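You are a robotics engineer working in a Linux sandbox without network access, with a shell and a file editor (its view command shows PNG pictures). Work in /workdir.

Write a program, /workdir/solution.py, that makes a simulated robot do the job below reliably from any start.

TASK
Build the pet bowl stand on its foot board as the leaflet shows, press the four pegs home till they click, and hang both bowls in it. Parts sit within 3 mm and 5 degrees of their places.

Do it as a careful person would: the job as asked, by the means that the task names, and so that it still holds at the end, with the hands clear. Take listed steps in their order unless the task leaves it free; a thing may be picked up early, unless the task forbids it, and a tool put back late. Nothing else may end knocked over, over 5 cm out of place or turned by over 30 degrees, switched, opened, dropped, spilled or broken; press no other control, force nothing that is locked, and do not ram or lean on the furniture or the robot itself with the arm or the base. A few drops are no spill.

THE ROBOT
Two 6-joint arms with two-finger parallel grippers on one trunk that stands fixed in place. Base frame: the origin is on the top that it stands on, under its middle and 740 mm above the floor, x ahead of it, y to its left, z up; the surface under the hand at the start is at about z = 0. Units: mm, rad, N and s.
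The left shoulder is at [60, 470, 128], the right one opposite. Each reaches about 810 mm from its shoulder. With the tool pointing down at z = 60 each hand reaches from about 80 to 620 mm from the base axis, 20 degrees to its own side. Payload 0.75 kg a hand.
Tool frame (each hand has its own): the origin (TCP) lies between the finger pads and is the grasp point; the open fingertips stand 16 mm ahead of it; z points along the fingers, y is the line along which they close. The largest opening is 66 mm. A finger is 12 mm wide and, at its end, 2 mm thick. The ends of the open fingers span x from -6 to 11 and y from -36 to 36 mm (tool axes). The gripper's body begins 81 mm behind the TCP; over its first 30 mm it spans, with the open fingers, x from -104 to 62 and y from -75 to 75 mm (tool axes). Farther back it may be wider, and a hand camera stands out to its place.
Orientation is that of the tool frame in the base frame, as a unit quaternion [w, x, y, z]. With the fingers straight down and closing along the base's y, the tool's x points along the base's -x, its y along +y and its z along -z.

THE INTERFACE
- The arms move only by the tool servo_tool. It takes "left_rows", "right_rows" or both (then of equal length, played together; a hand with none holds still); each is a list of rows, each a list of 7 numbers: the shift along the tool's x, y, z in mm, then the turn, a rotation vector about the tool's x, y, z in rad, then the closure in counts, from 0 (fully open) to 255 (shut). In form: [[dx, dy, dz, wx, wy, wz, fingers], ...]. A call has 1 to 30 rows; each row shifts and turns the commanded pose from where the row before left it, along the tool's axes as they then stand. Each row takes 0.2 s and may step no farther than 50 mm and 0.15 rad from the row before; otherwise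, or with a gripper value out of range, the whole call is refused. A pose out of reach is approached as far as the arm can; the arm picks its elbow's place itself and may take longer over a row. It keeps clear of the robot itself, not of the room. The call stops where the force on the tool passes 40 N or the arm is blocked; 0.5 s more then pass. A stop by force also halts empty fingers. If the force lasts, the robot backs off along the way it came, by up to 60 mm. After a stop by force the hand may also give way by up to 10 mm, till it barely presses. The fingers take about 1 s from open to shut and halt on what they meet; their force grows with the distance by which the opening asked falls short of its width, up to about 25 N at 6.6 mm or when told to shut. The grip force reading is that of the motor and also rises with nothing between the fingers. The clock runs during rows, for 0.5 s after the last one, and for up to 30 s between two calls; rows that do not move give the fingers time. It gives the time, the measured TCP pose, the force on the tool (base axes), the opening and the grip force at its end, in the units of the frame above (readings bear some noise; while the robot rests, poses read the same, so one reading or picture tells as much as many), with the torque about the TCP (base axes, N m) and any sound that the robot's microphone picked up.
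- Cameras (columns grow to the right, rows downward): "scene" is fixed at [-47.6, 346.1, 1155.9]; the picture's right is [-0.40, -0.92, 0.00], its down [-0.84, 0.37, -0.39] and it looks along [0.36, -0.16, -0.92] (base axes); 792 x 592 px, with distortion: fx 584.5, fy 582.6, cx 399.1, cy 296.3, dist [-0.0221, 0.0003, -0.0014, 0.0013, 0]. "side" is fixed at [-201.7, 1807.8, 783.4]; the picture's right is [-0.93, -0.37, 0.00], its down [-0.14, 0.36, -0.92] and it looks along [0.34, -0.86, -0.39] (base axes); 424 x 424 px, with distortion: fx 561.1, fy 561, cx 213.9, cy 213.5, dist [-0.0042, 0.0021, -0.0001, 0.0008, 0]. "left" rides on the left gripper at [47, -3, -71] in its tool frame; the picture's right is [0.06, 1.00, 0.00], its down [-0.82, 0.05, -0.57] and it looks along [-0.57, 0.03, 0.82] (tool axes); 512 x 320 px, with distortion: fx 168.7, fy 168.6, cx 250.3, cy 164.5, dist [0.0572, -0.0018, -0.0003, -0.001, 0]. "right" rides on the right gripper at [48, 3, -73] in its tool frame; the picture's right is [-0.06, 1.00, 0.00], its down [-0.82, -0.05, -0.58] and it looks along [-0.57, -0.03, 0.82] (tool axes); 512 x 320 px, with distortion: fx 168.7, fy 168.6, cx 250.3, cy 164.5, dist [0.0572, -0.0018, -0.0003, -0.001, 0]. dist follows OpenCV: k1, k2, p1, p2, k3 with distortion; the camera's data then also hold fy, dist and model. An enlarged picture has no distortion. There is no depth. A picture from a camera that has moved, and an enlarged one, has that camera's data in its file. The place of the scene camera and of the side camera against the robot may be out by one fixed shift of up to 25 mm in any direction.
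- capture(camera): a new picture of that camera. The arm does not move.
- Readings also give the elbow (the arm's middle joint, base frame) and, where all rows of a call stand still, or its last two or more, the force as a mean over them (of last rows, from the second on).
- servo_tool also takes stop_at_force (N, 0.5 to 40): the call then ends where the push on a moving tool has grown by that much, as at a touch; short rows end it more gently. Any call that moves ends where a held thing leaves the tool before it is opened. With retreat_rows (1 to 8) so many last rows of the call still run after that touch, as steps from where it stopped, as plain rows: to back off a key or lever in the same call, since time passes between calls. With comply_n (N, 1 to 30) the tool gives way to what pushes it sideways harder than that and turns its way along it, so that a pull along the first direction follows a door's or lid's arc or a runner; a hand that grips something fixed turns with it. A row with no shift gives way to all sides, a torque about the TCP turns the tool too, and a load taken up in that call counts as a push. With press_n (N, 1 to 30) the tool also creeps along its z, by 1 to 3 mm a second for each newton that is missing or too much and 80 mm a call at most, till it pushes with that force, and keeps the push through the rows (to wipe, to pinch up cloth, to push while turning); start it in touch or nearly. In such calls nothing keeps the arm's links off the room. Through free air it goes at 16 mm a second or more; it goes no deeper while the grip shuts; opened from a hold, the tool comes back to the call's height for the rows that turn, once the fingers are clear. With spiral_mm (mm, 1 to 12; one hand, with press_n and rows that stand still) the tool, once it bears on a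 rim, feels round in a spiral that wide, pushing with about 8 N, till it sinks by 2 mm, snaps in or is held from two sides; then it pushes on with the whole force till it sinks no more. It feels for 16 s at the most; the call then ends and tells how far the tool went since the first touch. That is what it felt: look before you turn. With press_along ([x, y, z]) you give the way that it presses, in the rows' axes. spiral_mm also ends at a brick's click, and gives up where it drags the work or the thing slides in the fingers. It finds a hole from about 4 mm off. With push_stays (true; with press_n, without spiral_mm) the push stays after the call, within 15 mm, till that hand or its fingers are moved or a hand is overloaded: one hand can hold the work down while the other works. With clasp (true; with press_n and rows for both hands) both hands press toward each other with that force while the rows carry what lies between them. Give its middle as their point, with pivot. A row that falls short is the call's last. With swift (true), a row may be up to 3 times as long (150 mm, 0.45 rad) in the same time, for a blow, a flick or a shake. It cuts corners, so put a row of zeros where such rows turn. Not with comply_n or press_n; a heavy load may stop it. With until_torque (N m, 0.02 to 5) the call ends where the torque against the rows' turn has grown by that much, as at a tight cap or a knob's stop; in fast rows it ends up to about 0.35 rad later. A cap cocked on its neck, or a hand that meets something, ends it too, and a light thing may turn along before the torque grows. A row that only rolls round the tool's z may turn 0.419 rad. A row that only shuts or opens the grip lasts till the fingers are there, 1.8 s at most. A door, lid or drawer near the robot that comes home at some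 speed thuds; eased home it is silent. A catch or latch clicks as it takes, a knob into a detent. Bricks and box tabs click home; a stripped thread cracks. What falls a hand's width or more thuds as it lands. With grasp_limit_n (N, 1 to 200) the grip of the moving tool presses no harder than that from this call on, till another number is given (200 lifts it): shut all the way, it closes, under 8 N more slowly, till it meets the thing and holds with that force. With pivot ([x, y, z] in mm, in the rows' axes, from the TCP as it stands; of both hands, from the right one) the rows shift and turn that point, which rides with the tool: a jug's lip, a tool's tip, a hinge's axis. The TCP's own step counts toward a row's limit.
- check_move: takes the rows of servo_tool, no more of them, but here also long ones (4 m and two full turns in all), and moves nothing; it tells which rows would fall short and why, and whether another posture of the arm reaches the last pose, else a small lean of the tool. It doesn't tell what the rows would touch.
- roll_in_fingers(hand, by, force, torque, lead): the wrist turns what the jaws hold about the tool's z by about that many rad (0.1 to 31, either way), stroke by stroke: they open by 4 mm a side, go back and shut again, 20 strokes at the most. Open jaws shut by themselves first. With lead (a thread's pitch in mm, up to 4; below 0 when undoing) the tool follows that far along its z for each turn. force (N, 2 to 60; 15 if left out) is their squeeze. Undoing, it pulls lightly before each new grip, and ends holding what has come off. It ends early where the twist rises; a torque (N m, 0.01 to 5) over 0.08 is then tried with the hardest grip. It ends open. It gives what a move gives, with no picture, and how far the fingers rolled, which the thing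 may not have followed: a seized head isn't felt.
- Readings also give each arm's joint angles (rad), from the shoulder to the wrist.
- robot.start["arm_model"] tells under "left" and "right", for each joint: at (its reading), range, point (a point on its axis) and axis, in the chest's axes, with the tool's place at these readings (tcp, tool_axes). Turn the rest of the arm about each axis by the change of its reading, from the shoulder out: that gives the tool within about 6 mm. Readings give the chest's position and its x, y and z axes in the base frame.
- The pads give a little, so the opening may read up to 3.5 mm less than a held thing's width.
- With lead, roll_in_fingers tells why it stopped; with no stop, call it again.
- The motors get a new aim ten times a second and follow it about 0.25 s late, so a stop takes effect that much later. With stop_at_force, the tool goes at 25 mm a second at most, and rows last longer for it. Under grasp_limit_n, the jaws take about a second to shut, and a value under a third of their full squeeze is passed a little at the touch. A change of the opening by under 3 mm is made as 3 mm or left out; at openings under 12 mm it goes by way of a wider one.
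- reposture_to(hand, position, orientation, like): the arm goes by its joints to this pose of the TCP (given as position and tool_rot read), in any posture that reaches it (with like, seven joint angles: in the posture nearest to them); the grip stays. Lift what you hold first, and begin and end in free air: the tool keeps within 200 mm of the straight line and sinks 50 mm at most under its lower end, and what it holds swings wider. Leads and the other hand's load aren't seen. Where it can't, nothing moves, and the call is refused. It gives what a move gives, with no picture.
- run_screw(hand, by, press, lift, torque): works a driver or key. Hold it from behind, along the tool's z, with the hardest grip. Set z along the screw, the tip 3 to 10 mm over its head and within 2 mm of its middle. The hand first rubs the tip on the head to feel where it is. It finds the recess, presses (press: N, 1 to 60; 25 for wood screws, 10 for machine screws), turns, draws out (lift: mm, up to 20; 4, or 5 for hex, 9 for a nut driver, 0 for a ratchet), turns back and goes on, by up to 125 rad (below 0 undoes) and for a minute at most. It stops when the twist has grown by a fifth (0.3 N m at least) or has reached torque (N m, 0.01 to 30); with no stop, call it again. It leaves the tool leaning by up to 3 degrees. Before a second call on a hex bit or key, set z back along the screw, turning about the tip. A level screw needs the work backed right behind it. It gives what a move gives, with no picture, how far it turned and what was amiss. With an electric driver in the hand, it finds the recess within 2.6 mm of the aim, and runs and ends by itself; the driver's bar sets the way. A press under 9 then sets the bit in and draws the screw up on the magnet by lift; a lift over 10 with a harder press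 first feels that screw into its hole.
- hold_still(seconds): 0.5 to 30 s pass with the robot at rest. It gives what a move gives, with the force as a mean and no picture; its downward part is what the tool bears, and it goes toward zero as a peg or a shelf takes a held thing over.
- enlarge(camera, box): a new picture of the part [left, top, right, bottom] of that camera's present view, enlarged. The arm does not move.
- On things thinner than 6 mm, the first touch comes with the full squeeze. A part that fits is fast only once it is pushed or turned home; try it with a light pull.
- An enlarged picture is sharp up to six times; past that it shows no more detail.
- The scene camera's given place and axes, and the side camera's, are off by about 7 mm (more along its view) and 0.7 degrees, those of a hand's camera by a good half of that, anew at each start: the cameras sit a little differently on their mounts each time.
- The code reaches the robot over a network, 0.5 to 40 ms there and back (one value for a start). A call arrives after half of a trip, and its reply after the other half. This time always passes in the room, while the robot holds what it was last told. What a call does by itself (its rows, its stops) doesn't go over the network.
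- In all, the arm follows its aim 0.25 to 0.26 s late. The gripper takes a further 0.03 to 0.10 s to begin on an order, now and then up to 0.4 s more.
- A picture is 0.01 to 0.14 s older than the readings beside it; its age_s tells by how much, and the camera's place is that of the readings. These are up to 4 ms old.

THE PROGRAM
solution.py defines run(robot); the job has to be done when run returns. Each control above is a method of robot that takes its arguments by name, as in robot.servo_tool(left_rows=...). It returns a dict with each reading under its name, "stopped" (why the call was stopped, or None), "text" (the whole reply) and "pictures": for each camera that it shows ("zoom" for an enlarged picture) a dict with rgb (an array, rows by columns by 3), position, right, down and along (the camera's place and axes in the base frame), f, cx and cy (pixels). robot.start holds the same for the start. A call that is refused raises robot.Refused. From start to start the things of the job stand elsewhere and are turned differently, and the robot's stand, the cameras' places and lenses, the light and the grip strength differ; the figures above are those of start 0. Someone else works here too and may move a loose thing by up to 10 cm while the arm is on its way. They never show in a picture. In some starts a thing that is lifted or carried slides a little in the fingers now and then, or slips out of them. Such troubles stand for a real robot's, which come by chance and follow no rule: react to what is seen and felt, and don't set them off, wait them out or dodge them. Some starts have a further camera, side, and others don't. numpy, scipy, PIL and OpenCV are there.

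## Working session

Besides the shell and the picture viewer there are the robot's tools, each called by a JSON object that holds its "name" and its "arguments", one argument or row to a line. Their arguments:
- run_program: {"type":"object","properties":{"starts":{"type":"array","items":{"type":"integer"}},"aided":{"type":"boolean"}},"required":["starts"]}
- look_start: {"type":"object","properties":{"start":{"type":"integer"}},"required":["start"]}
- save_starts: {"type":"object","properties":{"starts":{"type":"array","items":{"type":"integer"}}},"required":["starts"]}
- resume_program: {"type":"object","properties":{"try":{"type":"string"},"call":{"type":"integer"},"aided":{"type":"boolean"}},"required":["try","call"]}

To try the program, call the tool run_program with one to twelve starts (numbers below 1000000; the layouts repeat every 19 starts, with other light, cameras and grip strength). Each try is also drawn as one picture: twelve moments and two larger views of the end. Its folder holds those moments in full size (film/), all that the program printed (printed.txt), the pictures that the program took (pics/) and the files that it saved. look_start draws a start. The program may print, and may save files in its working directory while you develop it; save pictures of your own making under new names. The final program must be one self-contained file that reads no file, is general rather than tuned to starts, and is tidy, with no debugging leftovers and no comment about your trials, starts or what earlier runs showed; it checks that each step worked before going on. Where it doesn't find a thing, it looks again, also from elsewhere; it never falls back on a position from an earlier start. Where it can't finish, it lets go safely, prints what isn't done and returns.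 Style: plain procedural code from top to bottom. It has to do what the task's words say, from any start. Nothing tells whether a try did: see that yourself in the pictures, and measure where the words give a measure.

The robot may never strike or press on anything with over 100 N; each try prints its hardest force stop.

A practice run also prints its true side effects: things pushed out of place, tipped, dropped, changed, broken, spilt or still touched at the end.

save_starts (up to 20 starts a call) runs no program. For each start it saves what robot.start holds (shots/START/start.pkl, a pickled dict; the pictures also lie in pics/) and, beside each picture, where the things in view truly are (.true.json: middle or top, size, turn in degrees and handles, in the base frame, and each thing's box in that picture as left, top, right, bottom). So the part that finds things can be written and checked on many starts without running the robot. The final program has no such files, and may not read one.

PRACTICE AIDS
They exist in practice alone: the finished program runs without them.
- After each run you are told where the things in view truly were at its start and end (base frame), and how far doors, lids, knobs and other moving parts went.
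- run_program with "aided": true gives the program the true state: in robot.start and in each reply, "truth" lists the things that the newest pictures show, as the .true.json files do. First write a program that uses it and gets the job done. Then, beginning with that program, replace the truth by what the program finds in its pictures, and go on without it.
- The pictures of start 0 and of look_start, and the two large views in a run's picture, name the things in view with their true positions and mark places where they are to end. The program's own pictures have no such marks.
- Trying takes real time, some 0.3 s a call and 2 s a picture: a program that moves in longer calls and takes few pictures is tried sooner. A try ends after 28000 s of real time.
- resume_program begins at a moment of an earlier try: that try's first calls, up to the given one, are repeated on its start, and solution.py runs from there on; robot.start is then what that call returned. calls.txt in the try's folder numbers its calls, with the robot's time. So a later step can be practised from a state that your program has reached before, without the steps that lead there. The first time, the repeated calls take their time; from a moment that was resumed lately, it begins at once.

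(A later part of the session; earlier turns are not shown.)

```bash
cd /workdir && cat src/a_kin.py src/b_solid.py src/e_parts.py
```

```text
import functools
import itertools

import cv2
import numpy as np
from scipy.spatial.transform import Rotation

# ---------------------------------------------------------------- poses (mm, 4 x 4 matrices)

EX, EY, EZ = np.eye(3)


def unit(v):
    v = np.asarray(v, float)
    return v / np.linalg.norm(v)


def rot(v):
    return cv2.Rodrigues(np.asarray(v, float))[0]


def rotvec(R):
    return Rotation.from_matrix(R[:3, :3]).as_rotvec()


def pose(p=(0, 0, 0), R=None):
    T = np.eye(4)
    T[:3, 3] = p
    if R is not None:
        T[:3, :3] = R
    return T


def turned(axis, degrees):
    return pose(R=rot(axis * np.radians(degrees)))


def facing(p, z, y):
    """The pose at p with this z axis, and its y axis as near to y as can be."""
    z = unit(z)
    x = unit(np.cross(y, z))
    return pose(p, np.column_stack([x, np.cross(z, x), z]))


def inv(T):
    return pose(-T[:3, :3].T @ T[:3, 3], T[:3, :3].T)


def apply(T, pts):
    return np.asarray(pts, float) @ T[:3, :3].T + T[:3, 3]


def wrap(a):
    return (a + np.pi) % (2 * np.pi) - np.pi


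def twist(x):
    return pose(x[:3], rot(x[3:]))


def untwist(T):
    return np.r_[T[:3, 3], rotvec(T)]


def adjoint(T):
    """Carries a small twist from T's frame to the frame that T is given in."""
    (x, y, z), A = T[:3, 3], np.zeros((6, 6))
    A[:3, :3] = A[3:, 3:] = T[:3, :3]
    A[:3, 3:] = np.array([[0, -z, y], [z, 0, -x], [-y, x, 0]]) @ T[:3, :3]
    return A


def blend(A, B, s):
    return pose(A[:3, 3] + s * (B[:3, 3] - A[:3, 3]), A[:3, :3] @ rot(s * rotvec(inv(A) @ B)))


def gap(A, B):
    """Distance (mm) and angle (degrees) between two poses."""
    c = ((A[:3, :3] * B[:3, :3]).sum() - 1) / 2
    return np.linalg.norm(A[:3, 3] - B[:3, 3]), np.degrees(np.arccos(min(max(c, -1), 1)))


def doubt(shift, turn):
    """Covariance of a twist from its spread along (mm) and about (degrees) the three axes."""
    return np.diag(np.r_[np.ones(3) * shift, np.radians(np.ones(3) * turn)] ** 2 + 1e-12)


def spread(T, shift, turn, frame=None):
    """The same in T's frame, for a spread given in another frame (by default the base's axes at T)."""
    A = adjoint(inv(T) @ (pose(T[:3, 3]) if frame is None else frame))
    return A @ doubt(shift, turn) @ A.T


# ---------------------------------------------------------------- the arms' kinematics

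SHOULDER = {'left': np.array([60., 470, 128]), 'right': np.array([60., -470, 128])}
SIDE = {'left': -1, 'right': 1}
OTHER = {'left': 'right', 'right': 'left'}
UPPER, CRANK, FORE, HAND = 305.9, 0.1959, 300.0, 199.7
Q_MIN = np.array([-3.054, -1.815, 0.035, -3.054, -1.833, -3.054])
Q_MAX = np.array([3.054, 1.222, 3.107, 3.054, 2.199, 3.054])


def link_frames(hand, q):
    """Poses of the upper arm, the forearm, the rolled forearm at the wrist, and the tool."""
    s, R1 = SIDE[hand], rot(EZ * SIDE[hand] * q[0])
    upper = pose(SHOULDER[hand], R1 @ rot(EY * (q[1] + CRANK)))
    fore = pose(upper[:3, 3] + upper[:3, 2] * UPPER, R1 @ rot(EY * (q[1] + q[2])))
    wrist = pose(fore[:3, 3] + fore[:3, 2] * FORE, fore[:3, :3] @ rot(EZ * s * q[3]))
    R6 = wrist[:3, :3] @ rot(EY * q[4]) @ rot(EZ * s * q[5])
    return upper, fore, wrist, pose(wrist[:3, 3] + R6[:, 2] * HAND, R6)


def fk(hand, q):
    return link_frames(hand, q)[3]


def jacobian(hand, q, point=(0, 0, 0)):
    """How a point of the tool shifts and the tool turns with each joint, in the base's axes."""
    (upper, fore, wrist, tool), s = link_frames(hand, q), SIDE[hand]
    points = np.array([T[:3, 3] for T in (upper, upper, fore, wrist, wrist, wrist)])
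    axes = np.array([s * EZ, upper[:3, 1], fore[:3, 1], s * fore[:3, 2], wrist[:3, 1], s * tool[:3, 2]])
    return np.vstack([np.cross(axes, apply(tool, point) - points).T, axes.T])


def ik(hand, T, near=None):
    """Joint angles for a tool pose (elbow up), or None if it is too far."""
    s = SIDE[hand]
    w = T[:3, 3] - T[:3, 2] * HAND - SHOULDER[hand]
    r, d = np.hypot(w[0], w[1]), np.linalg.norm(w)
    if d > UPPER + FORE - 0.01 or d < 20:
        return None
    turn = np.arctan2(w[1], w[0])
    bend = np.arccos((d * d - UPPER ** 2 - FORE ** 2) / (2 * UPPER * FORE))
    lean = np.arctan2(r, w[2]) - np.arctan2(FORE * np.sin(bend), UPPER + FORE * np.cos(bend))
    M = (rot(EZ * turn) @ rot(EY * (lean + bend))).T @ T[:3, :3]
    a, b, c = np.arctan2(M[1, 2], M[0, 2]), np.arccos(min(max(M[2, 2], -1), 1)), np.arctan2(M[2, 1], -M[2, 0])
    q = np.array([s * turn, lean - CRANK, bend + CRANK, s * a, b, s * c])
    if near is not None:
        if near[4] < 0:
            q[3:] = q[3] + np.pi, -b, q[5] + np.pi
        q[[0, 3, 5]] = (near + wrap(q - near))[[0, 3, 5]]
    return q


def read_pose(reply, hand):
    w, x, y, z = reply[hand + '_tool_rot']
    return pose(reply[hand + '_position'], Rotation.from_quat([x, y, z, w]).as_matrix())


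def read_joints(reply, hand):
    """The joint angles of a reply, sharpened by the tool's pose, which is given more finely."""
    q = np.delete(np.array(reply[hand + '_joint angles'], float), 2)
    T, read = fk(hand, q), read_pose(reply, hand)
    weight = np.r_[np.full(6, 1 / 3e-4), np.full(3, 1 / 0.05), np.full(3, 1 / 6e-4)]
    miss = np.r_[np.zeros(6), read[:3, 3] - T[:3, 3], rotvec(read @ inv(T))]
    return q + np.linalg.lstsq(np.vstack([np.eye(6), jacobian(hand, q)]) * weight[:, None], miss * weight, rcond=None)[0]


# ---------------------------------------------------------------- six-sided solids, for clearance and for lines of sight

def solid(low, high, step=12.0):
    """The solid between two level rectangles (x0, x1, y0, y1, z): its planes, skin points and ball."""
    corners = np.array([[[[r[i], r[2 + j], r[4]] for r in (low, high)] for j in (0, 1)] for i in (0, 1)], float)
    centre, planes = corners.mean((0, 1, 2)), []
    for axis, end in np.ndindex(3, 2):
        face = np.take(corners, end, axis)
        n = unit(np.cross(face[1, 1] - face[0, 0], face[1, 0] - face[0, 1]))
        n *= np.sign(n @ (face[0, 0] - centre))
        planes.append(np.r_[n, -n @ face[0, 0]])
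    shares = [np.linspace(0, 1, int(np.linalg.norm(np.diff(corners, axis=k), axis=3).mean() / step) + 2) for k in range(3)]
    grid = np.stack(np.meshgrid(*shares), -1).reshape(-1, 3)
    u, v, w = (np.c_[1 - s, s] for s in grid[(grid % 1 == 0).any(1)].T)
    return dict(planes=np.array(planes), skin=np.einsum('ni,nj,nk,ijkd->nd', u, v, w, corners), centre=centre,
                radius=np.linalg.norm(corners - centre, axis=3).max())


def box(x0, x1, y0, y1, z0, z1, step=12.0):
    return solid((x0, x1, y0, y1, z0), (x0, x1, y0, y1, z1), step)


def walls_of(bodies, grow=0.0):
    """The planes, in the base frame, of a list of (solid, pose)."""
    return np.array([s['planes'] @ inv(T) for s, T in bodies]).reshape(-1, 6, 4) - [0, 0, 0, grow]


def heights(walls, pts):
    return walls[..., :3] @ np.transpose(pts) + walls[..., 3:]


def clearance(bodies, walls, enough=40.0):
    """The least distance from the bodies to the walls, or enough if it is more than that."""
    centres = [apply(T, s['centre']) for s, T in bodies]
    close = heights(walls, centres).max(1) - [s['radius'] for s, _ in bodies] < enough
    return min([enough] + [heights(walls[near], apply(T, s['skin'])).max(1).min()
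                           for (s, T), near in zip(bodies, close.T) if near.any()])


def screened(walls, pts, eye):
    """Which points the walls hide from the eye."""
    if walls is None or not len(walls) or not len(pts):
        return np.zeros(len(pts), bool)
    a, b = heights(walls, pts), heights(walls, [eye])
    t = a / np.where(np.abs(a - b) < 1e-9, 1e-9, a - b)
    enter, leave = np.where(a > 0, t, 0).max(1), np.where(b > 0, t, 1).min(1)
    return ((enter < leave) & ~((a > 0) & (b > 0)).any(1)).any(0)


FINGERS = {s: [solid((a, b, *sorted((s * c, s * d)), z0), (e, f, *sorted((s * g, s * h)), z1), step)
               for a, b, c, d, z0, e, f, g, h, z1, step in ((-10.3, 13.3, 0, 13.4, -10, -0.7, 9.4, 0, 1.5, 16.3, 4.5),
                                                            (-20, 19.5, 2, 25.5, -36, -10.3, 13.3, 0, 13.4, -10, 9),
                                                            (-26, 30.5, 4, 28, -52, -20, 19.5, 2, 25.5, -36, 12),
                                                            (-26, 30.5, 5, 28, -82, -26, 30.5, 4, 28, -52, 14))] for s in (1, -1)}
PALM = [box(-24, 24, -76, 76, -106, -81, 16), box(-106, -30, -24, 24, -140, -88, 18), box(-36, 30, -34, 34, -225, -106, 22)]
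HAND_CAMERA = box(22, 66, -13, 13, -94, -66)
UPPER_ARM, FOREARM = box(-75, 30, -42, 42, -20, 330, 45), box(-32, 32, -34, 34, -25, 290, 32)
PEDESTAL = [box(-65, 65, -65, 65, -128, 35), box(-120, 120, -120, 120, -128, -112), box(-220, -60, -70, 70, -128, -60)]
BENCH_TOP, POST = box(-900, 1500, -1500, 1500, -100, 0, 2000), box(-150, 55, -55, 55, 0, 900, 2000)
NEXT_BENCH = box(60, 1500, -1500, -660, 0, 260, 2000)


def hand_bodies(T, width):
    """The hand's solids with its tool at T: the eight of the fingers first, its camera last."""
    sides = {s: T @ pose(EY * s * width / 2) for s in FINGERS}
    return [(f, sides[s]) for s in FINGERS for f in FINGERS[s]] + [(s, T) for s in PALM + [HAND_CAMERA]]


# ---------------------------------------------------------------- the parts (origin in the middle, z up as built)

CORNERS = [(145 * i, 66 * j) for i in (-1, 1) for j in (-1, 1)]
BOWL_HOLES = [(-70, 0), (70, 0)]
HOLDER_HOLES = [(x, 0) for x in (-66, -22, 22, 66)]


def lying(axis, quarters):
    return rot(axis * quarters * np.pi / 2)


def rail_shape(length, body, height, cuts=()):
    h = height / 2
    return block_shape([(-body / 2, body / 2, -7, 7, -h, h), (-length / 2, length / 2, -4, 4, -h, h)], cuts, 0.9)


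def with_rings(shape, rings):
    return dict(shape, edges=np.vstack([shape['edges']] + rings))


def leg_shape():
    shape = block_shape([(-15, 15, -15, 15, -36.7, 53.5), (-8, 8, -8, 8, -53.5, -36.7)],
                        [(7.6, 16, -4.25, 4.25, 25.7, 54), (-4.25, 4.25, 7.6, 16, 25.7, 54)], 0.3, 1.5)
    return with_rings(shape, [ring_points(EZ * 53.5, 4.25, 1, -1)])


def top_shape():
    shape = block_shape([(-170, 170, -85, 85, -7, 7)], bevel=0.6, step=3)
    E = shape['edges']
    holes = [(x, y, 56.5) for x, y in BOWL_HOLES] + [(x, y, 4.75) for x, y in CORNERS]
    shape.update(edges=E[(np.abs(E[:, 0]) < 163) | (np.abs(E[:, 1]) < 78)], holes=holes)
    return with_rings(shape, [ring_points([x, y, 7 * up], r, up, -1, 0.2, 3) for x, y, r in holes for up in (1, -1)])


def peg_shape():
    rows = ring_points(EZ * 21, 9, 1, 1, 2.6) + ring_points(EZ * 7, 9, -1, 1, 0.4) + ring_points(EZ * -21, 4, -1, 1, 1.6)
    for radius, lo, hi in ((9, 8, 18.5), (4, -19, 6)):
        rows += [np.r_[0, 0, z, way * EZ, np.zeros(6), radius] for z in np.arange(lo, hi, 1.3) for way in (1, -1)]
    return dict(edges=np.array(rows), boxes=[], holes=[], rods=[(8.6, 7.2, 19), (3.7, -19.5, 7.2)])


def bowl_shape():
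    return dict(edges=np.array(ring_points(EZ * 20.5, 63.5, 1, 1, 0.8, 3)), boxes=[], holes=[], rods=[])


def holder_shape():
    shape = block_shape([(-85, 85, -15, 15, -10, 10)], step=3)
    return with_rings(shape, [ring_points([x, y, 10], 4.4, 1, -1) for x, y in HOLDER_HOLES])


def board_shape():
    return block_shape([(-170, 170, -85, 85, -12, 12)], [(x - 8.5, x + 8.5, y - 8.5, y + 8.5, -6, 13) for x, y in CORNERS], 0.3, 2.5)


def finger_shape(width):
    """The outline of the two fingers as their hand's camera sees it, in the tool's frame."""
    wires = [((14.2, 13.1, -9.3), (9.4, 1.3, 16.1)), ((9.4, 0, 16.1), (-0.7, 0, 16.3)), ((-0.7, 0, 16.3), (-22.9, 6.3, -45))]
    rows = []
    for side in (1, -1):
        for wire in np.add(wires, [0, width / 2, 0]) * [1, side, 1]:
            rows += edge_points(*wire[::side], np.zeros(3), np.zeros(3), 0.0, 1.5)[1:-1]
    return dict(edges=np.array(rows), boxes=[], holes=[], rods=[], material='finger', half=(15, 40, 20))


def rail_rests(height):
    return [pose((0, 0, height / 2)), pose((0, 0, 7), lying(EX, 1))]


# rests: the ways it can lie on the bench; twins: turns that look alike from afar; same: turns that change nothing.
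HALF_TURNS = [np.eye(3), lying(EZ, 2), lying(EX, 2), lying(EY, 2)]
SHAPES = {
    'board': dict(board_shape(), material='board', count=1, half=(170, 85, 12), rests=[pose((0, 0, 12))]),
    'top': dict(top_shape(), material='pine', count=1, half=(170, 85, 7), rests=[pose((0, 0, 7))]),
    'holder': dict(holder_shape(), material='beech', count=1, half=(85, 15, 10), rests=[pose((0, 0, 10))]),
    'leg': dict(leg_shape(), material='pine', count=4, half=(15, 15, 53.5), rests=[pose((0, 0, 15), lying(EY, 1))],
                twins=[lying(EZ, k) for k in range(4)]),
    'long rail': dict(rail_shape(272.6, 258.6, 28, [(-4.25, 4.25, 2.1, 8, -6, 15)]), material='pine', count=2,
                      half=(136.3, 7, 14), rests=rail_rests(28), twins=HALF_TURNS),
    'end rail': dict(rail_shape(114.6, 100.6, 28), material='pine', count=2, half=(57.3, 7, 14), rests=rail_rests(28)),
    'cross rail': dict(rail_shape(126.6, 116.6, 20), material='pine', count=1, half=(63.3, 7, 10), rests=rail_rests(20)),
    'peg': dict(peg_shape(), material='peg', count=4, half=(9, 9, 21), rests=[pose((0, 0, 7.6), rot(EY * np.radians(80)))]),
    'bowl': dict(bowl_shape(), material='steel', count=2, half=(63.5, 63.5, 20.5), rests=[pose((0, 0, 20.5))]),
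}


def hull_solids(kind):
    x, y, z = SHAPES[kind]['half']
    if kind == 'bowl':
        return [(solid((-47, 47, -21, 21, -z), (-61, 61, -26, 26, z)), turned(EZ, 45 * k)) for k in range(4)]
    if kind == 'peg':
        return [(box(-8.5, 8.5, -8.5, 8.5, 7, z, 6), np.eye(4)), (box(-4, 4, -4, 4, -z, 7, 6), np.eye(4))]
    if kind == 'leg':
        return [(box(-x, x, -y, y, -36.7, z), np.eye(4)), (box(-8, 8, -8, 8, -z, -36.7), np.eye(4))]
    return [(box(-x, x, -y, y, -z, z), np.eye(4))]


HULLS = {kind: hull_solids(kind) for kind in SHAPES}
```

```bash
cd /workdir && cat src/c_fit.py src/d_loc.py
```

```text
# ---------------------------------------------------------------- shapes as edge points

def edge_points(a, b, n1, n2, r, step=2.0):
    """Rows of point, direction, the two faces' normals and the rounding, along one edge."""
    a, b = np.asarray(a, float), np.asarray(b, float)
    n = max(1, int(round((np.linalg.norm(b - a) - 2 * abs(r)) / step)))
    d = unit(b - a)
    a, b = a + d * abs(r), b - d * abs(r)
    return [np.r_[a + (b - a) * (i + 0.5) / n, d, n1, n2, r] for i in range(n)]


def ring_points(centre, radius, up, out, r=0.0, step=2.0):
    """The same for a level circle; up and out (+1 or -1) give its two faces."""
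    n = max(16, int(2 * np.pi * radius / step))
    rows = []
    for a in (np.arange(n) + 0.5) * 2 * np.pi / n:
        e = np.array([np.cos(a), np.sin(a), 0])
        rows.append(np.r_[centre + radius * e, np.cross(EZ, e), up * EZ, out * e, r])
    return rows


def block_shape(solids, cuts=(), bevel=0.3, step=2.0):
    """Edge points and filled cells of boxes (x0, x1, y0, y1, z0, z1) with boxes cut out."""
    every = np.array(list(solids) + list(cuts), float).reshape(-1, 3, 2)
    marks = [np.unique(every[:, k]) for k in range(3)]
    mid = np.stack(np.meshgrid(*[(m[1:] + m[:-1]) / 2 for m in marks], indexing='ij'), -1)
    inside = [((mid > b[:, 0]) & (mid < b[:, 1])).all(-1) for b in every]
    filled = np.any(inside[:len(solids)], 0) & ~np.any(inside[len(solids):] + [np.zeros_like(inside[0])], 0)
    padded, rows, axes = np.pad(filled, 1), [], np.eye(3)
    for k in range(3):
        i, j = (k + 1) % 3, (k + 2) % 3
        grid = padded.transpose(k, i, j)
        for u, v in np.ndindex(len(marks[i]), len(marks[j])):
            four = grid[1:-1, u:u + 2, v:v + 2].reshape(-1, 4)
            code = np.where(four.sum(1) == 1, four.argmax(1), np.where(four.sum(1) == 3, 4 + four.argmin(1), -1))
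            ends = np.r_[0, np.flatnonzero(np.diff(code)) + 1, len(code)]
            for lo, hi in zip(ends, ends[1:]):
                c = code[lo]
                if c >= 0:
                    s = 1 if c < 4 else -1
                    at = marks[i][u] * axes[i] + marks[j][v] * axes[j]
                    rows += edge_points(at + marks[k][lo] * axes[k], at + marks[k][hi] * axes[k],
                                        s * (1 - c % 4 // 2 * 2) * axes[i], s * (1 - c % 2 * 2) * axes[j],
                                        bevel if c < 4 else -1e-3, step)
    boxes = []
    for u, v in np.ndindex(filled.shape[1:]):
        ends = np.flatnonzero(np.diff(np.r_[0, filled[:, u, v], 0]))
        boxes += [[marks[0][[lo, hi]], marks[1][u:u + 2], marks[2][v:v + 2]] for lo, hi in ends.reshape(-1, 2)]
    return dict(edges=np.array(rows), boxes=np.array(boxes), holes=[], rods=[])


def hidden(shape, pts, eye, behind=False):
    """Which points (in the shape's frame) the shape hides from the eye, or lies behind."""
    ray = (eye - pts) * (-3.0 if behind else 1.0)
    ray[np.abs(ray) < 1e-9] = 1e-9
    out = np.zeros(len(pts), bool)
    if len(shape['boxes']):
        t = (shape['boxes'][None] - pts[:, None, :, None]) / ray[:, None, :, None]
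        t0, t1 = np.maximum(t.min(3).max(2), 0), np.minimum(t.max(3).min(2), 1)
        hit = t1 > t0
        for x, y, radius in shape['holes']:
            free = [np.hypot(pts[:, :1] + s * ray[:, :1] - x, pts[:, 1:2] + s * ray[:, 1:2] - y) < radius for s in (t0, t1)]
            hit &= ~(free[0] & free[1])
        out |= hit.any(1)
    for radius, z0, z1 in shape['rods']:
        t = np.sort((np.array([z0, z1]) - pts[:, 2:]) / ray[:, 2:], 1).clip(0, 1)
        near = (-(pts[:, :2] * ray[:, :2]).sum(1) / (ray[:, :2] ** 2).sum(1)).clip(t[:, 0], t[:, 1])
        out |= (t[:, 1] > t[:, 0]) & (np.linalg.norm(pts[:, :2] + near[:, None] * ray[:, :2], axis=1) < radius)
    return out


def visible_edges(shape, eye, up):
    """Point, direction, outward normal, outline flag, level (1 upper, -1 lower) and rounding of the edge points that face the eye."""
    E = shape['edges']
    P, D, N1, N2, r = E[:, :3], E[:, 3:6], E[:, 6:9], E[:, 9:12], E[:, 12:]
    centre = P - r * (N1 + N2)
    ray = eye - centre
    dist = np.linalg.norm(ray, axis=1, keepdims=True)
    ray = ray / dist
    a, b = (ray * N1).sum(1), (ray * N2).sum(1)
    rod = ~N1.any(1)
    outline = rod | ((r[:, 0] >= 0) & (np.minimum(a, b) < 0))
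    side = np.cross(D, ray)
    side /= np.linalg.norm(side, axis=1, keepdims=True) + 1e-9
    side *= np.where(rod | ((side * (N1 + N2)).sum(1) > 0), 1, -1)[:, None]
    N = np.where(outline[:, None], side, (N1 + N2) * 0.7071)
    N[rod] += ray[rod] * (r / dist)[rod]
    P = centre + r * N
    keep = (rod | np.where(r[:, 0] >= 0, np.maximum(a, b) > 0.03, np.minimum(a, b) > 0.1))
    keep &= np.abs((D * ray).sum(1)) < 0.995
    keep[keep] = ~hidden(shape, P[keep] + N[keep] * (0.25 + 0.45 * r[keep] * ~rod[keep, None]), eye)
    level = ((N1 + N2) @ up * (r[:, 0] >= 0)).round() * (np.abs(D @ up) < 0.3)
    return P[keep], D[keep], side[keep], outline[keep], level[keep], r[keep, 0]


# ---------------------------------------------------------------- pictures

def as_view(pic):
    R = np.column_stack([pic['right'], pic['down'], pic['along']])
    u, _, vt = np.linalg.svd(R)
    return dict(T=pose(pic['position'], u @ vt), f=np.array([pic['f'], pic.get('fy', pic['f'])]),
                c=np.array([pic['cx'], pic['cy']]), dist=pic.get('dist'),
                rgb=cv2.GaussianBlur(pic['rgb'].astype(np.float32), (0, 0), 0.7))


def pixels(view, pts):
    """Pixels of points given in the camera's frame."""
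    xy = pts[..., :2] / np.maximum(pts[..., 2:], 1e-3)
    if view['dist'] is not None:
        k1, k2, p1, p2 = view['dist'][:4]
        x, y = xy[..., 0].clip(-2.5, 2.5), xy[..., 1].clip(-2.5, 2.5)
        rr = x * x + y * y
        g = 1 + k1 * rr + k2 * rr * rr
        xy = np.stack([x * g + 2 * p1 * x * y + p2 * (rr + 2 * x * x), y * g + p1 * (rr + 2 * y * y) + 2 * p2 * x * y], -1)
    return xy * view['f'] + view['c']


def project(view, pts):
    return pixels(view, apply(inv(view['T']), pts))


def in_picture(view, uv, margin=2):
    h, w = view['rgb'].shape[:2]
    return (uv[..., 0] > margin) & (uv[..., 0] < w - 1 - margin) & (uv[..., 1] > margin) & (uv[..., 1] < h - 1 - margin)


def sample(img, uv):
    uv = np.asarray(uv, np.float32)
    flat = uv.reshape(len(uv), -1, 2)
    out = cv2.remap(img, flat[..., 0], flat[..., 1], cv2.INTER_LINEAR, borderMode=cv2.BORDER_REPLICATE)
    return out.reshape(uv.shape[:-1] + img.shape[2:])


def chroma(rgb):
    x = np.log(rgb + 6.0)
    return np.stack([x[..., 0] - x[..., 1], x[..., 1] - x[..., 2]], -1)


def bench_colour(view):
    """The chroma of the bare bench in a picture that shows much of it."""
    grid = np.stack(np.meshgrid(np.arange(120, 600, 10.), np.arange(-450, 650, 10.), [0.]), -1).reshape(-1, 3)
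    seen = apply(inv(view['T']), grid)
    uv = pixels(view, seen)
    rgb = sample(view['rgb'], uv[in_picture(view, uv) & (seen[:, 2] > 50)])
    c, light = chroma(rgb), rgb.mean(1)
    plain = (c[:, 0] < np.percentile(c[:, 0], 40)) & (light > 0.6 * np.median(light))
    return np.median(c[plain], 0)


def material_map(view, material):
    """How much each pixel looks like the material, 0 to 1."""
    if material not in view:
        if 'chroma' not in view:
            view['chroma'] = chroma(view['rgb']) - view['grey']
        a, b, light = view['chroma'][..., 0], view['chroma'][..., 1], view['rgb'].mean(2)
        ramp = lambda x, lo, hi: ((x - lo) / (hi - lo)).clip(0, 1)
        glare = ramp(light, 190, 240)
        if material == 'pine':
            m = ramp(0.5 * a + b + 0.09 * glare, 0.10, 0.22) * ramp(a - 0.45 * b, 0.21, 0.13)
        elif material == 'board':
            m = ramp(a - 0.3 * b + 0.05 * glare, 0.14, 0.24) * ramp(b - 0.35 * a, -0.02, 0.06)
        elif material == 'beech':
            m = ramp(a + 0.06 * glare, 0.13, 0.20) * ramp(b + 0.06 * glare, 0.12, 0.20) * ramp(a - 0.5 * b + 0.03 * glare, 0.03, 0.09)
        elif material == 'peg':
            m = ramp(a, 0.14, 0.30) * ramp(a - 1.2 * b, 0.02, 0.12) * ramp(light, 150, 120)
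        elif material == 'finger':
            ratio = np.log((view['rgb'] + 12) / (view['open'] + 12))
            m = ramp(np.abs(ratio - np.median(ratio[:len(ratio) // 3], (0, 1))).max(2), 0.05, 0.18)
        else:
            m = ramp(b + 0.3 * np.abs(a), 0.0, -0.04) * ramp(light, 60, 90)
        view[material] = m.astype(np.float32)
    return view[material]


def outline_field(view, material):
    """For each of twelve outward directions, the distance to the material's nearest such outline."""
    key = material + ' outline'
    if key not in view:
        m = cv2.GaussianBlur(material_map(view, material), (0, 0), 1.0)
        gx, gy = cv2.Sobel(m, cv2.CV_32F, 1, 0), cv2.Sobel(m, cv2.CV_32F, 0, 1)
        solid = (m > 0.5).astype(np.uint8)
        rim = (solid > cv2.erode(solid, np.ones((3, 3), np.uint8))) & (np.hypot(gx, gy) > 0.4)
        v, u = np.nonzero(rim)
        angle = np.arctan2(-gy[v, u], -gx[v, u])
        field = np.empty((12,) + m.shape, np.uint8)
        for k in range(12):
            near = np.abs(wrap(angle - k * np.pi / 6)) < 0.42
            img = np.ones(m.shape, np.uint8)
            img[v[near], u[near]] = 0
            field[k] = 2 * cv2.distanceTransform(img, cv2.DIST_L2, 3).clip(0, 127)
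        view[key] = field
    return view[key]


def edges_in_view(view, shape, T, walls=None, fine=True):
    """The edge points of a shape that a picture shows, with their pixels and outward normals there.

    A fine fit leaves out a lower edge where the upper one, which shows better, runs close beside it, and blunt inner edges."""
    eye = view['T'][:3, 3]
    P, D, N, outline, level, rounding = visible_edges(shape, apply(inv(T), eye), T[2, :3])
    C = inv(view['T']) @ T
    seen = apply(C, P)
    uv = pixels(view, seen)
    along = pixels(view, apply(C, P + 0.1 * D)) - uv
    length = np.linalg.norm(along, axis=1) + 1e-9
    normal = along[:, ::-1] * [1, -1] / length[:, None]
    normal *= np.where(((pixels(view, apply(C, P + 0.1 * N)) - uv) * normal).sum(1) < 0, -1, 1)[:, None]
    keep = in_picture(view, uv, 3) & (seen[:, 2] > 25)
    if fine:
        lower, upper = np.flatnonzero(keep & (level < 0)), np.flatnonzero(keep & (level > 0) & ~outline)
        apart = uv[lower, None] - uv[upper]
        near = np.maximum(7, 3 * view['f'][0] / seen[lower, 2:])
        beside = (np.abs((apart * normal[lower, None]).sum(2)) < near) & (np.abs(D[lower] @ D[upper].T) > 0.9)
        beside &= np.linalg.norm(apart, axis=2) < 1.5 * near + 1.5 * np.abs(P[lower] @ T[2, :3] - (P[upper] @ T[2, :3])[:, None]).T * view['f'][0] / seen[lower, 2:]
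        keep[lower[beside.any(1)]], outline[upper[beside.any(0)]] = False, True
        keep &= outline | (rounding < 0.7)
    keep[keep] = ~screened(walls, apply(T, P[keep] + 0.4 * N[keep]), eye)
    return P[keep], N[keep], outline[keep], uv[keep], normal[keep], length[keep] * 10, level[keep]


def stands_clear(view, pts):
    """Which points have no other part of the same material behind them."""
    eye = view['T'][:3, 3]
    return ~screened(view.get('backdrop'), eye + 4 * (pts - eye), eye)


def outline_points(view, shape, T, walls=None):
    """Some points of a shape's outline: in its frame, their pixels, their outward directions (of twelve) and weights."""
    P, N, outline, uv, normal, *_ = edges_in_view(view, shape, T, walls, False)
    outline[outline] = ~hidden(shape, P[outline] + 1.2 * N[outline], apply(inv(T), view['T'][:3, 3]), True)
    outline[outline] = stands_clear(view, apply(T, P[outline] + 1.2 * N[outline]))
    pick = np.flatnonzero(outline)[np.linspace(0, outline.sum() - 1, min(outline.sum(), 80)).astype(int)]
    bins = np.round(np.arctan2(normal[pick, 1], normal[pick, 0]) * 6 / np.pi).astype(int) % 12
    weight = np.bincount(bins, minlength=12)[bins] ** -0.45
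    return P[pick], uv[pick], bins, weight / max(weight.sum(), 1e-9)


def outline_match(view, shape, T):
    """How well a shape's outline lies on its material's, 0 to 1."""
    _, uv, bins, weight = outline_points(view, shape, T)
    u, v = (uv + 0.5).astype(int).T
    return 1 / (1 + (outline_field(view, shape['material'])[bins, v, u] / 4.0) ** 2) @ weight


def search(view, shape, T, cov, walls=None, count=900):
    """Coarse pose: of many drawn from the prior, the one whose outline best matches the material's."""
    field, rng = outline_field(view, shape['material']), np.random.default_rng(0)
    root, C = np.linalg.cholesky(cov + 1e-12 * np.eye(6)), inv(view['T']) @ T
    mean, scatter, best = np.zeros(6), np.eye(6) * 1.3, 0.0
    for turn in range(6 if count > 400 else 4):
        P, _, bins, weight = outline_points(view, shape, T @ twist(root @ mean), walls)
        if len(P) < 8:
            break
        z = mean + rng.standard_normal((count * (2 if turn == 0 else 1), 6)) @ np.linalg.cholesky(scatter).T
        z[0] = mean
        x = z @ root.T
        moved = P @ (C[:3, :3] @ Rotation.from_rotvec(x[:, 3:]).as_matrix()).transpose(0, 2, 1)
        uv = pixels(view, moved + apply(C, x[:, :3])[:, None])
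        reach = max(1.5, 0.3 * np.median(np.linalg.norm(uv - uv[0], axis=2)))
        inside = in_picture(view, uv)
        at = np.where(inside[..., None], uv + 0.5, 0).astype(int)
        score = np.where(inside, 1 / (1 + (field[bins, at[..., 1], at[..., 0]] / (2 * reach)) ** 2), 0.3) @ weight
        order = np.argsort(0.002 * (z ** 2).sum(1) - score)[:25]
        mean, best = z[order[0]], score[order[0]]
        scatter = (z[order] - mean).T @ (z[order] - mean) / 25 + 1e-5 * np.eye(6)
    return T @ twist(root @ mean), best


def find_edges(view, material, uv, normal, outline, level, reach):
    """Offsets (px) along the normals, and weights, of the three likeliest edges at each point."""
    s = np.arange(-reach - 2.5, reach + 2.51, 0.5)
    at = uv[:, None] + s[None, :, None] * normal[:, None]
    side = normal[:, None, ::-1] * [1, -1]
    rgb = sum(sample(view['rgb'], at + k * side) for k in (-1.2, 0, 1.2)) / 3
    own = sample(material_map(view, material), at)
    g = np.linalg.norm(rgb[:, 2:] - rgb[:, :-2], axis=2) * 100 / (rgb[:, 1:-1].mean(2) + 30)
    left, mid, right = g[:, 3:-5], g[:, 4:-4], g[:, 5:-3]
    inner, outer = own[:, :-10], own[:, 10:]
    sides = np.where(outline[:, None], inner * (1 - 0.5 * outer), 0.5 * inner * outer)
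    strength = mid / (mid + 10) * np.where(level[:, None] > 0, np.maximum(sides, 0.8 * np.maximum(inner, outer * ~outline[:, None])), sides)
    strength *= (mid >= left) & (mid > right) & (mid > 1.5)
    offset = s[5:-5] + 0.25 * (left - right) / np.minimum(left - 2 * mid + right, -1e-6)
    top = np.argsort(-strength, 1)[:, :3]
    return np.take_along_axis(offset, top, 1), np.take_along_axis(strength, top, 1)


def refine(views, shape, T, prior, cov, walls=None, start=1.5):
    """Fine pose from the edges in the pictures: the pose, its covariance and the share of outline found."""
    info, post, share = np.linalg.inv(cov + 1e-12 * np.eye(6)), cov, 0.0
    for slack in (start, 0.6 * start, 0.35 * start, 0.3, 0.25):
        found = []
        for view in views:
            P, N, outline, uv, normal, scale, level = edges_in_view(view, shape, T, walls)
            if len(P):
                C = inv(view['T']) @ T
                px = view['f'][0] / apply(C, P)[:, 2]
                tol = np.maximum(slack * px, 0.4 + 0.6 * slack)
                offset, strength = find_edges(view, shape['material'], uv, normal, outline, level, int(min(2.5 * np.median(tol) + 1, 30)))
                move = [pixels(view, apply(C, P + 0.01 * e)) - uv for e in np.eye(3)]
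                J = np.column_stack([(m * normal).sum(1) * 100 for m in move])
                noise = np.hypot(0.3, 0.2 * px) * np.sqrt(np.maximum(1, 3 / scale)) * np.where((level < 0) & (apply(T, P)[:, 2] < 5), 2.5, 1)
                due = outline * np.where(stands_clear(view, apply(T, P + N)), 1, 0.3)
                found.append((np.c_[J, np.cross(P, J)], offset, strength, tol, noise, due))
        if not found:
            return T, cov, 0.0
        J, offset, strength, tol, noise, due = map(np.concatenate, zip(*found))
        away, x, rows = untwist(inv(prior) @ T), np.zeros(6), np.arange(len(J))
        for _ in range(4):
            miss = offset - (J @ x)[:, None]
            vote = strength / (1 + (miss / tol[:, None]) ** 2) ** 2
            pick = vote.argmax(1)
            w = vote[rows, pick] / noise ** 2
            post = np.linalg.inv(J.T @ (J * w[:, None]) + info)
            x = post @ (J.T @ (w * offset[rows, pick]) - info @ away)
        T = T @ twist(x)
        good = ((np.abs(miss) < 2 * tol[:, None]) & (strength > 0.12)).any(1)
        share = good @ due / max(due.sum(), 10)
    return T, post, share
```

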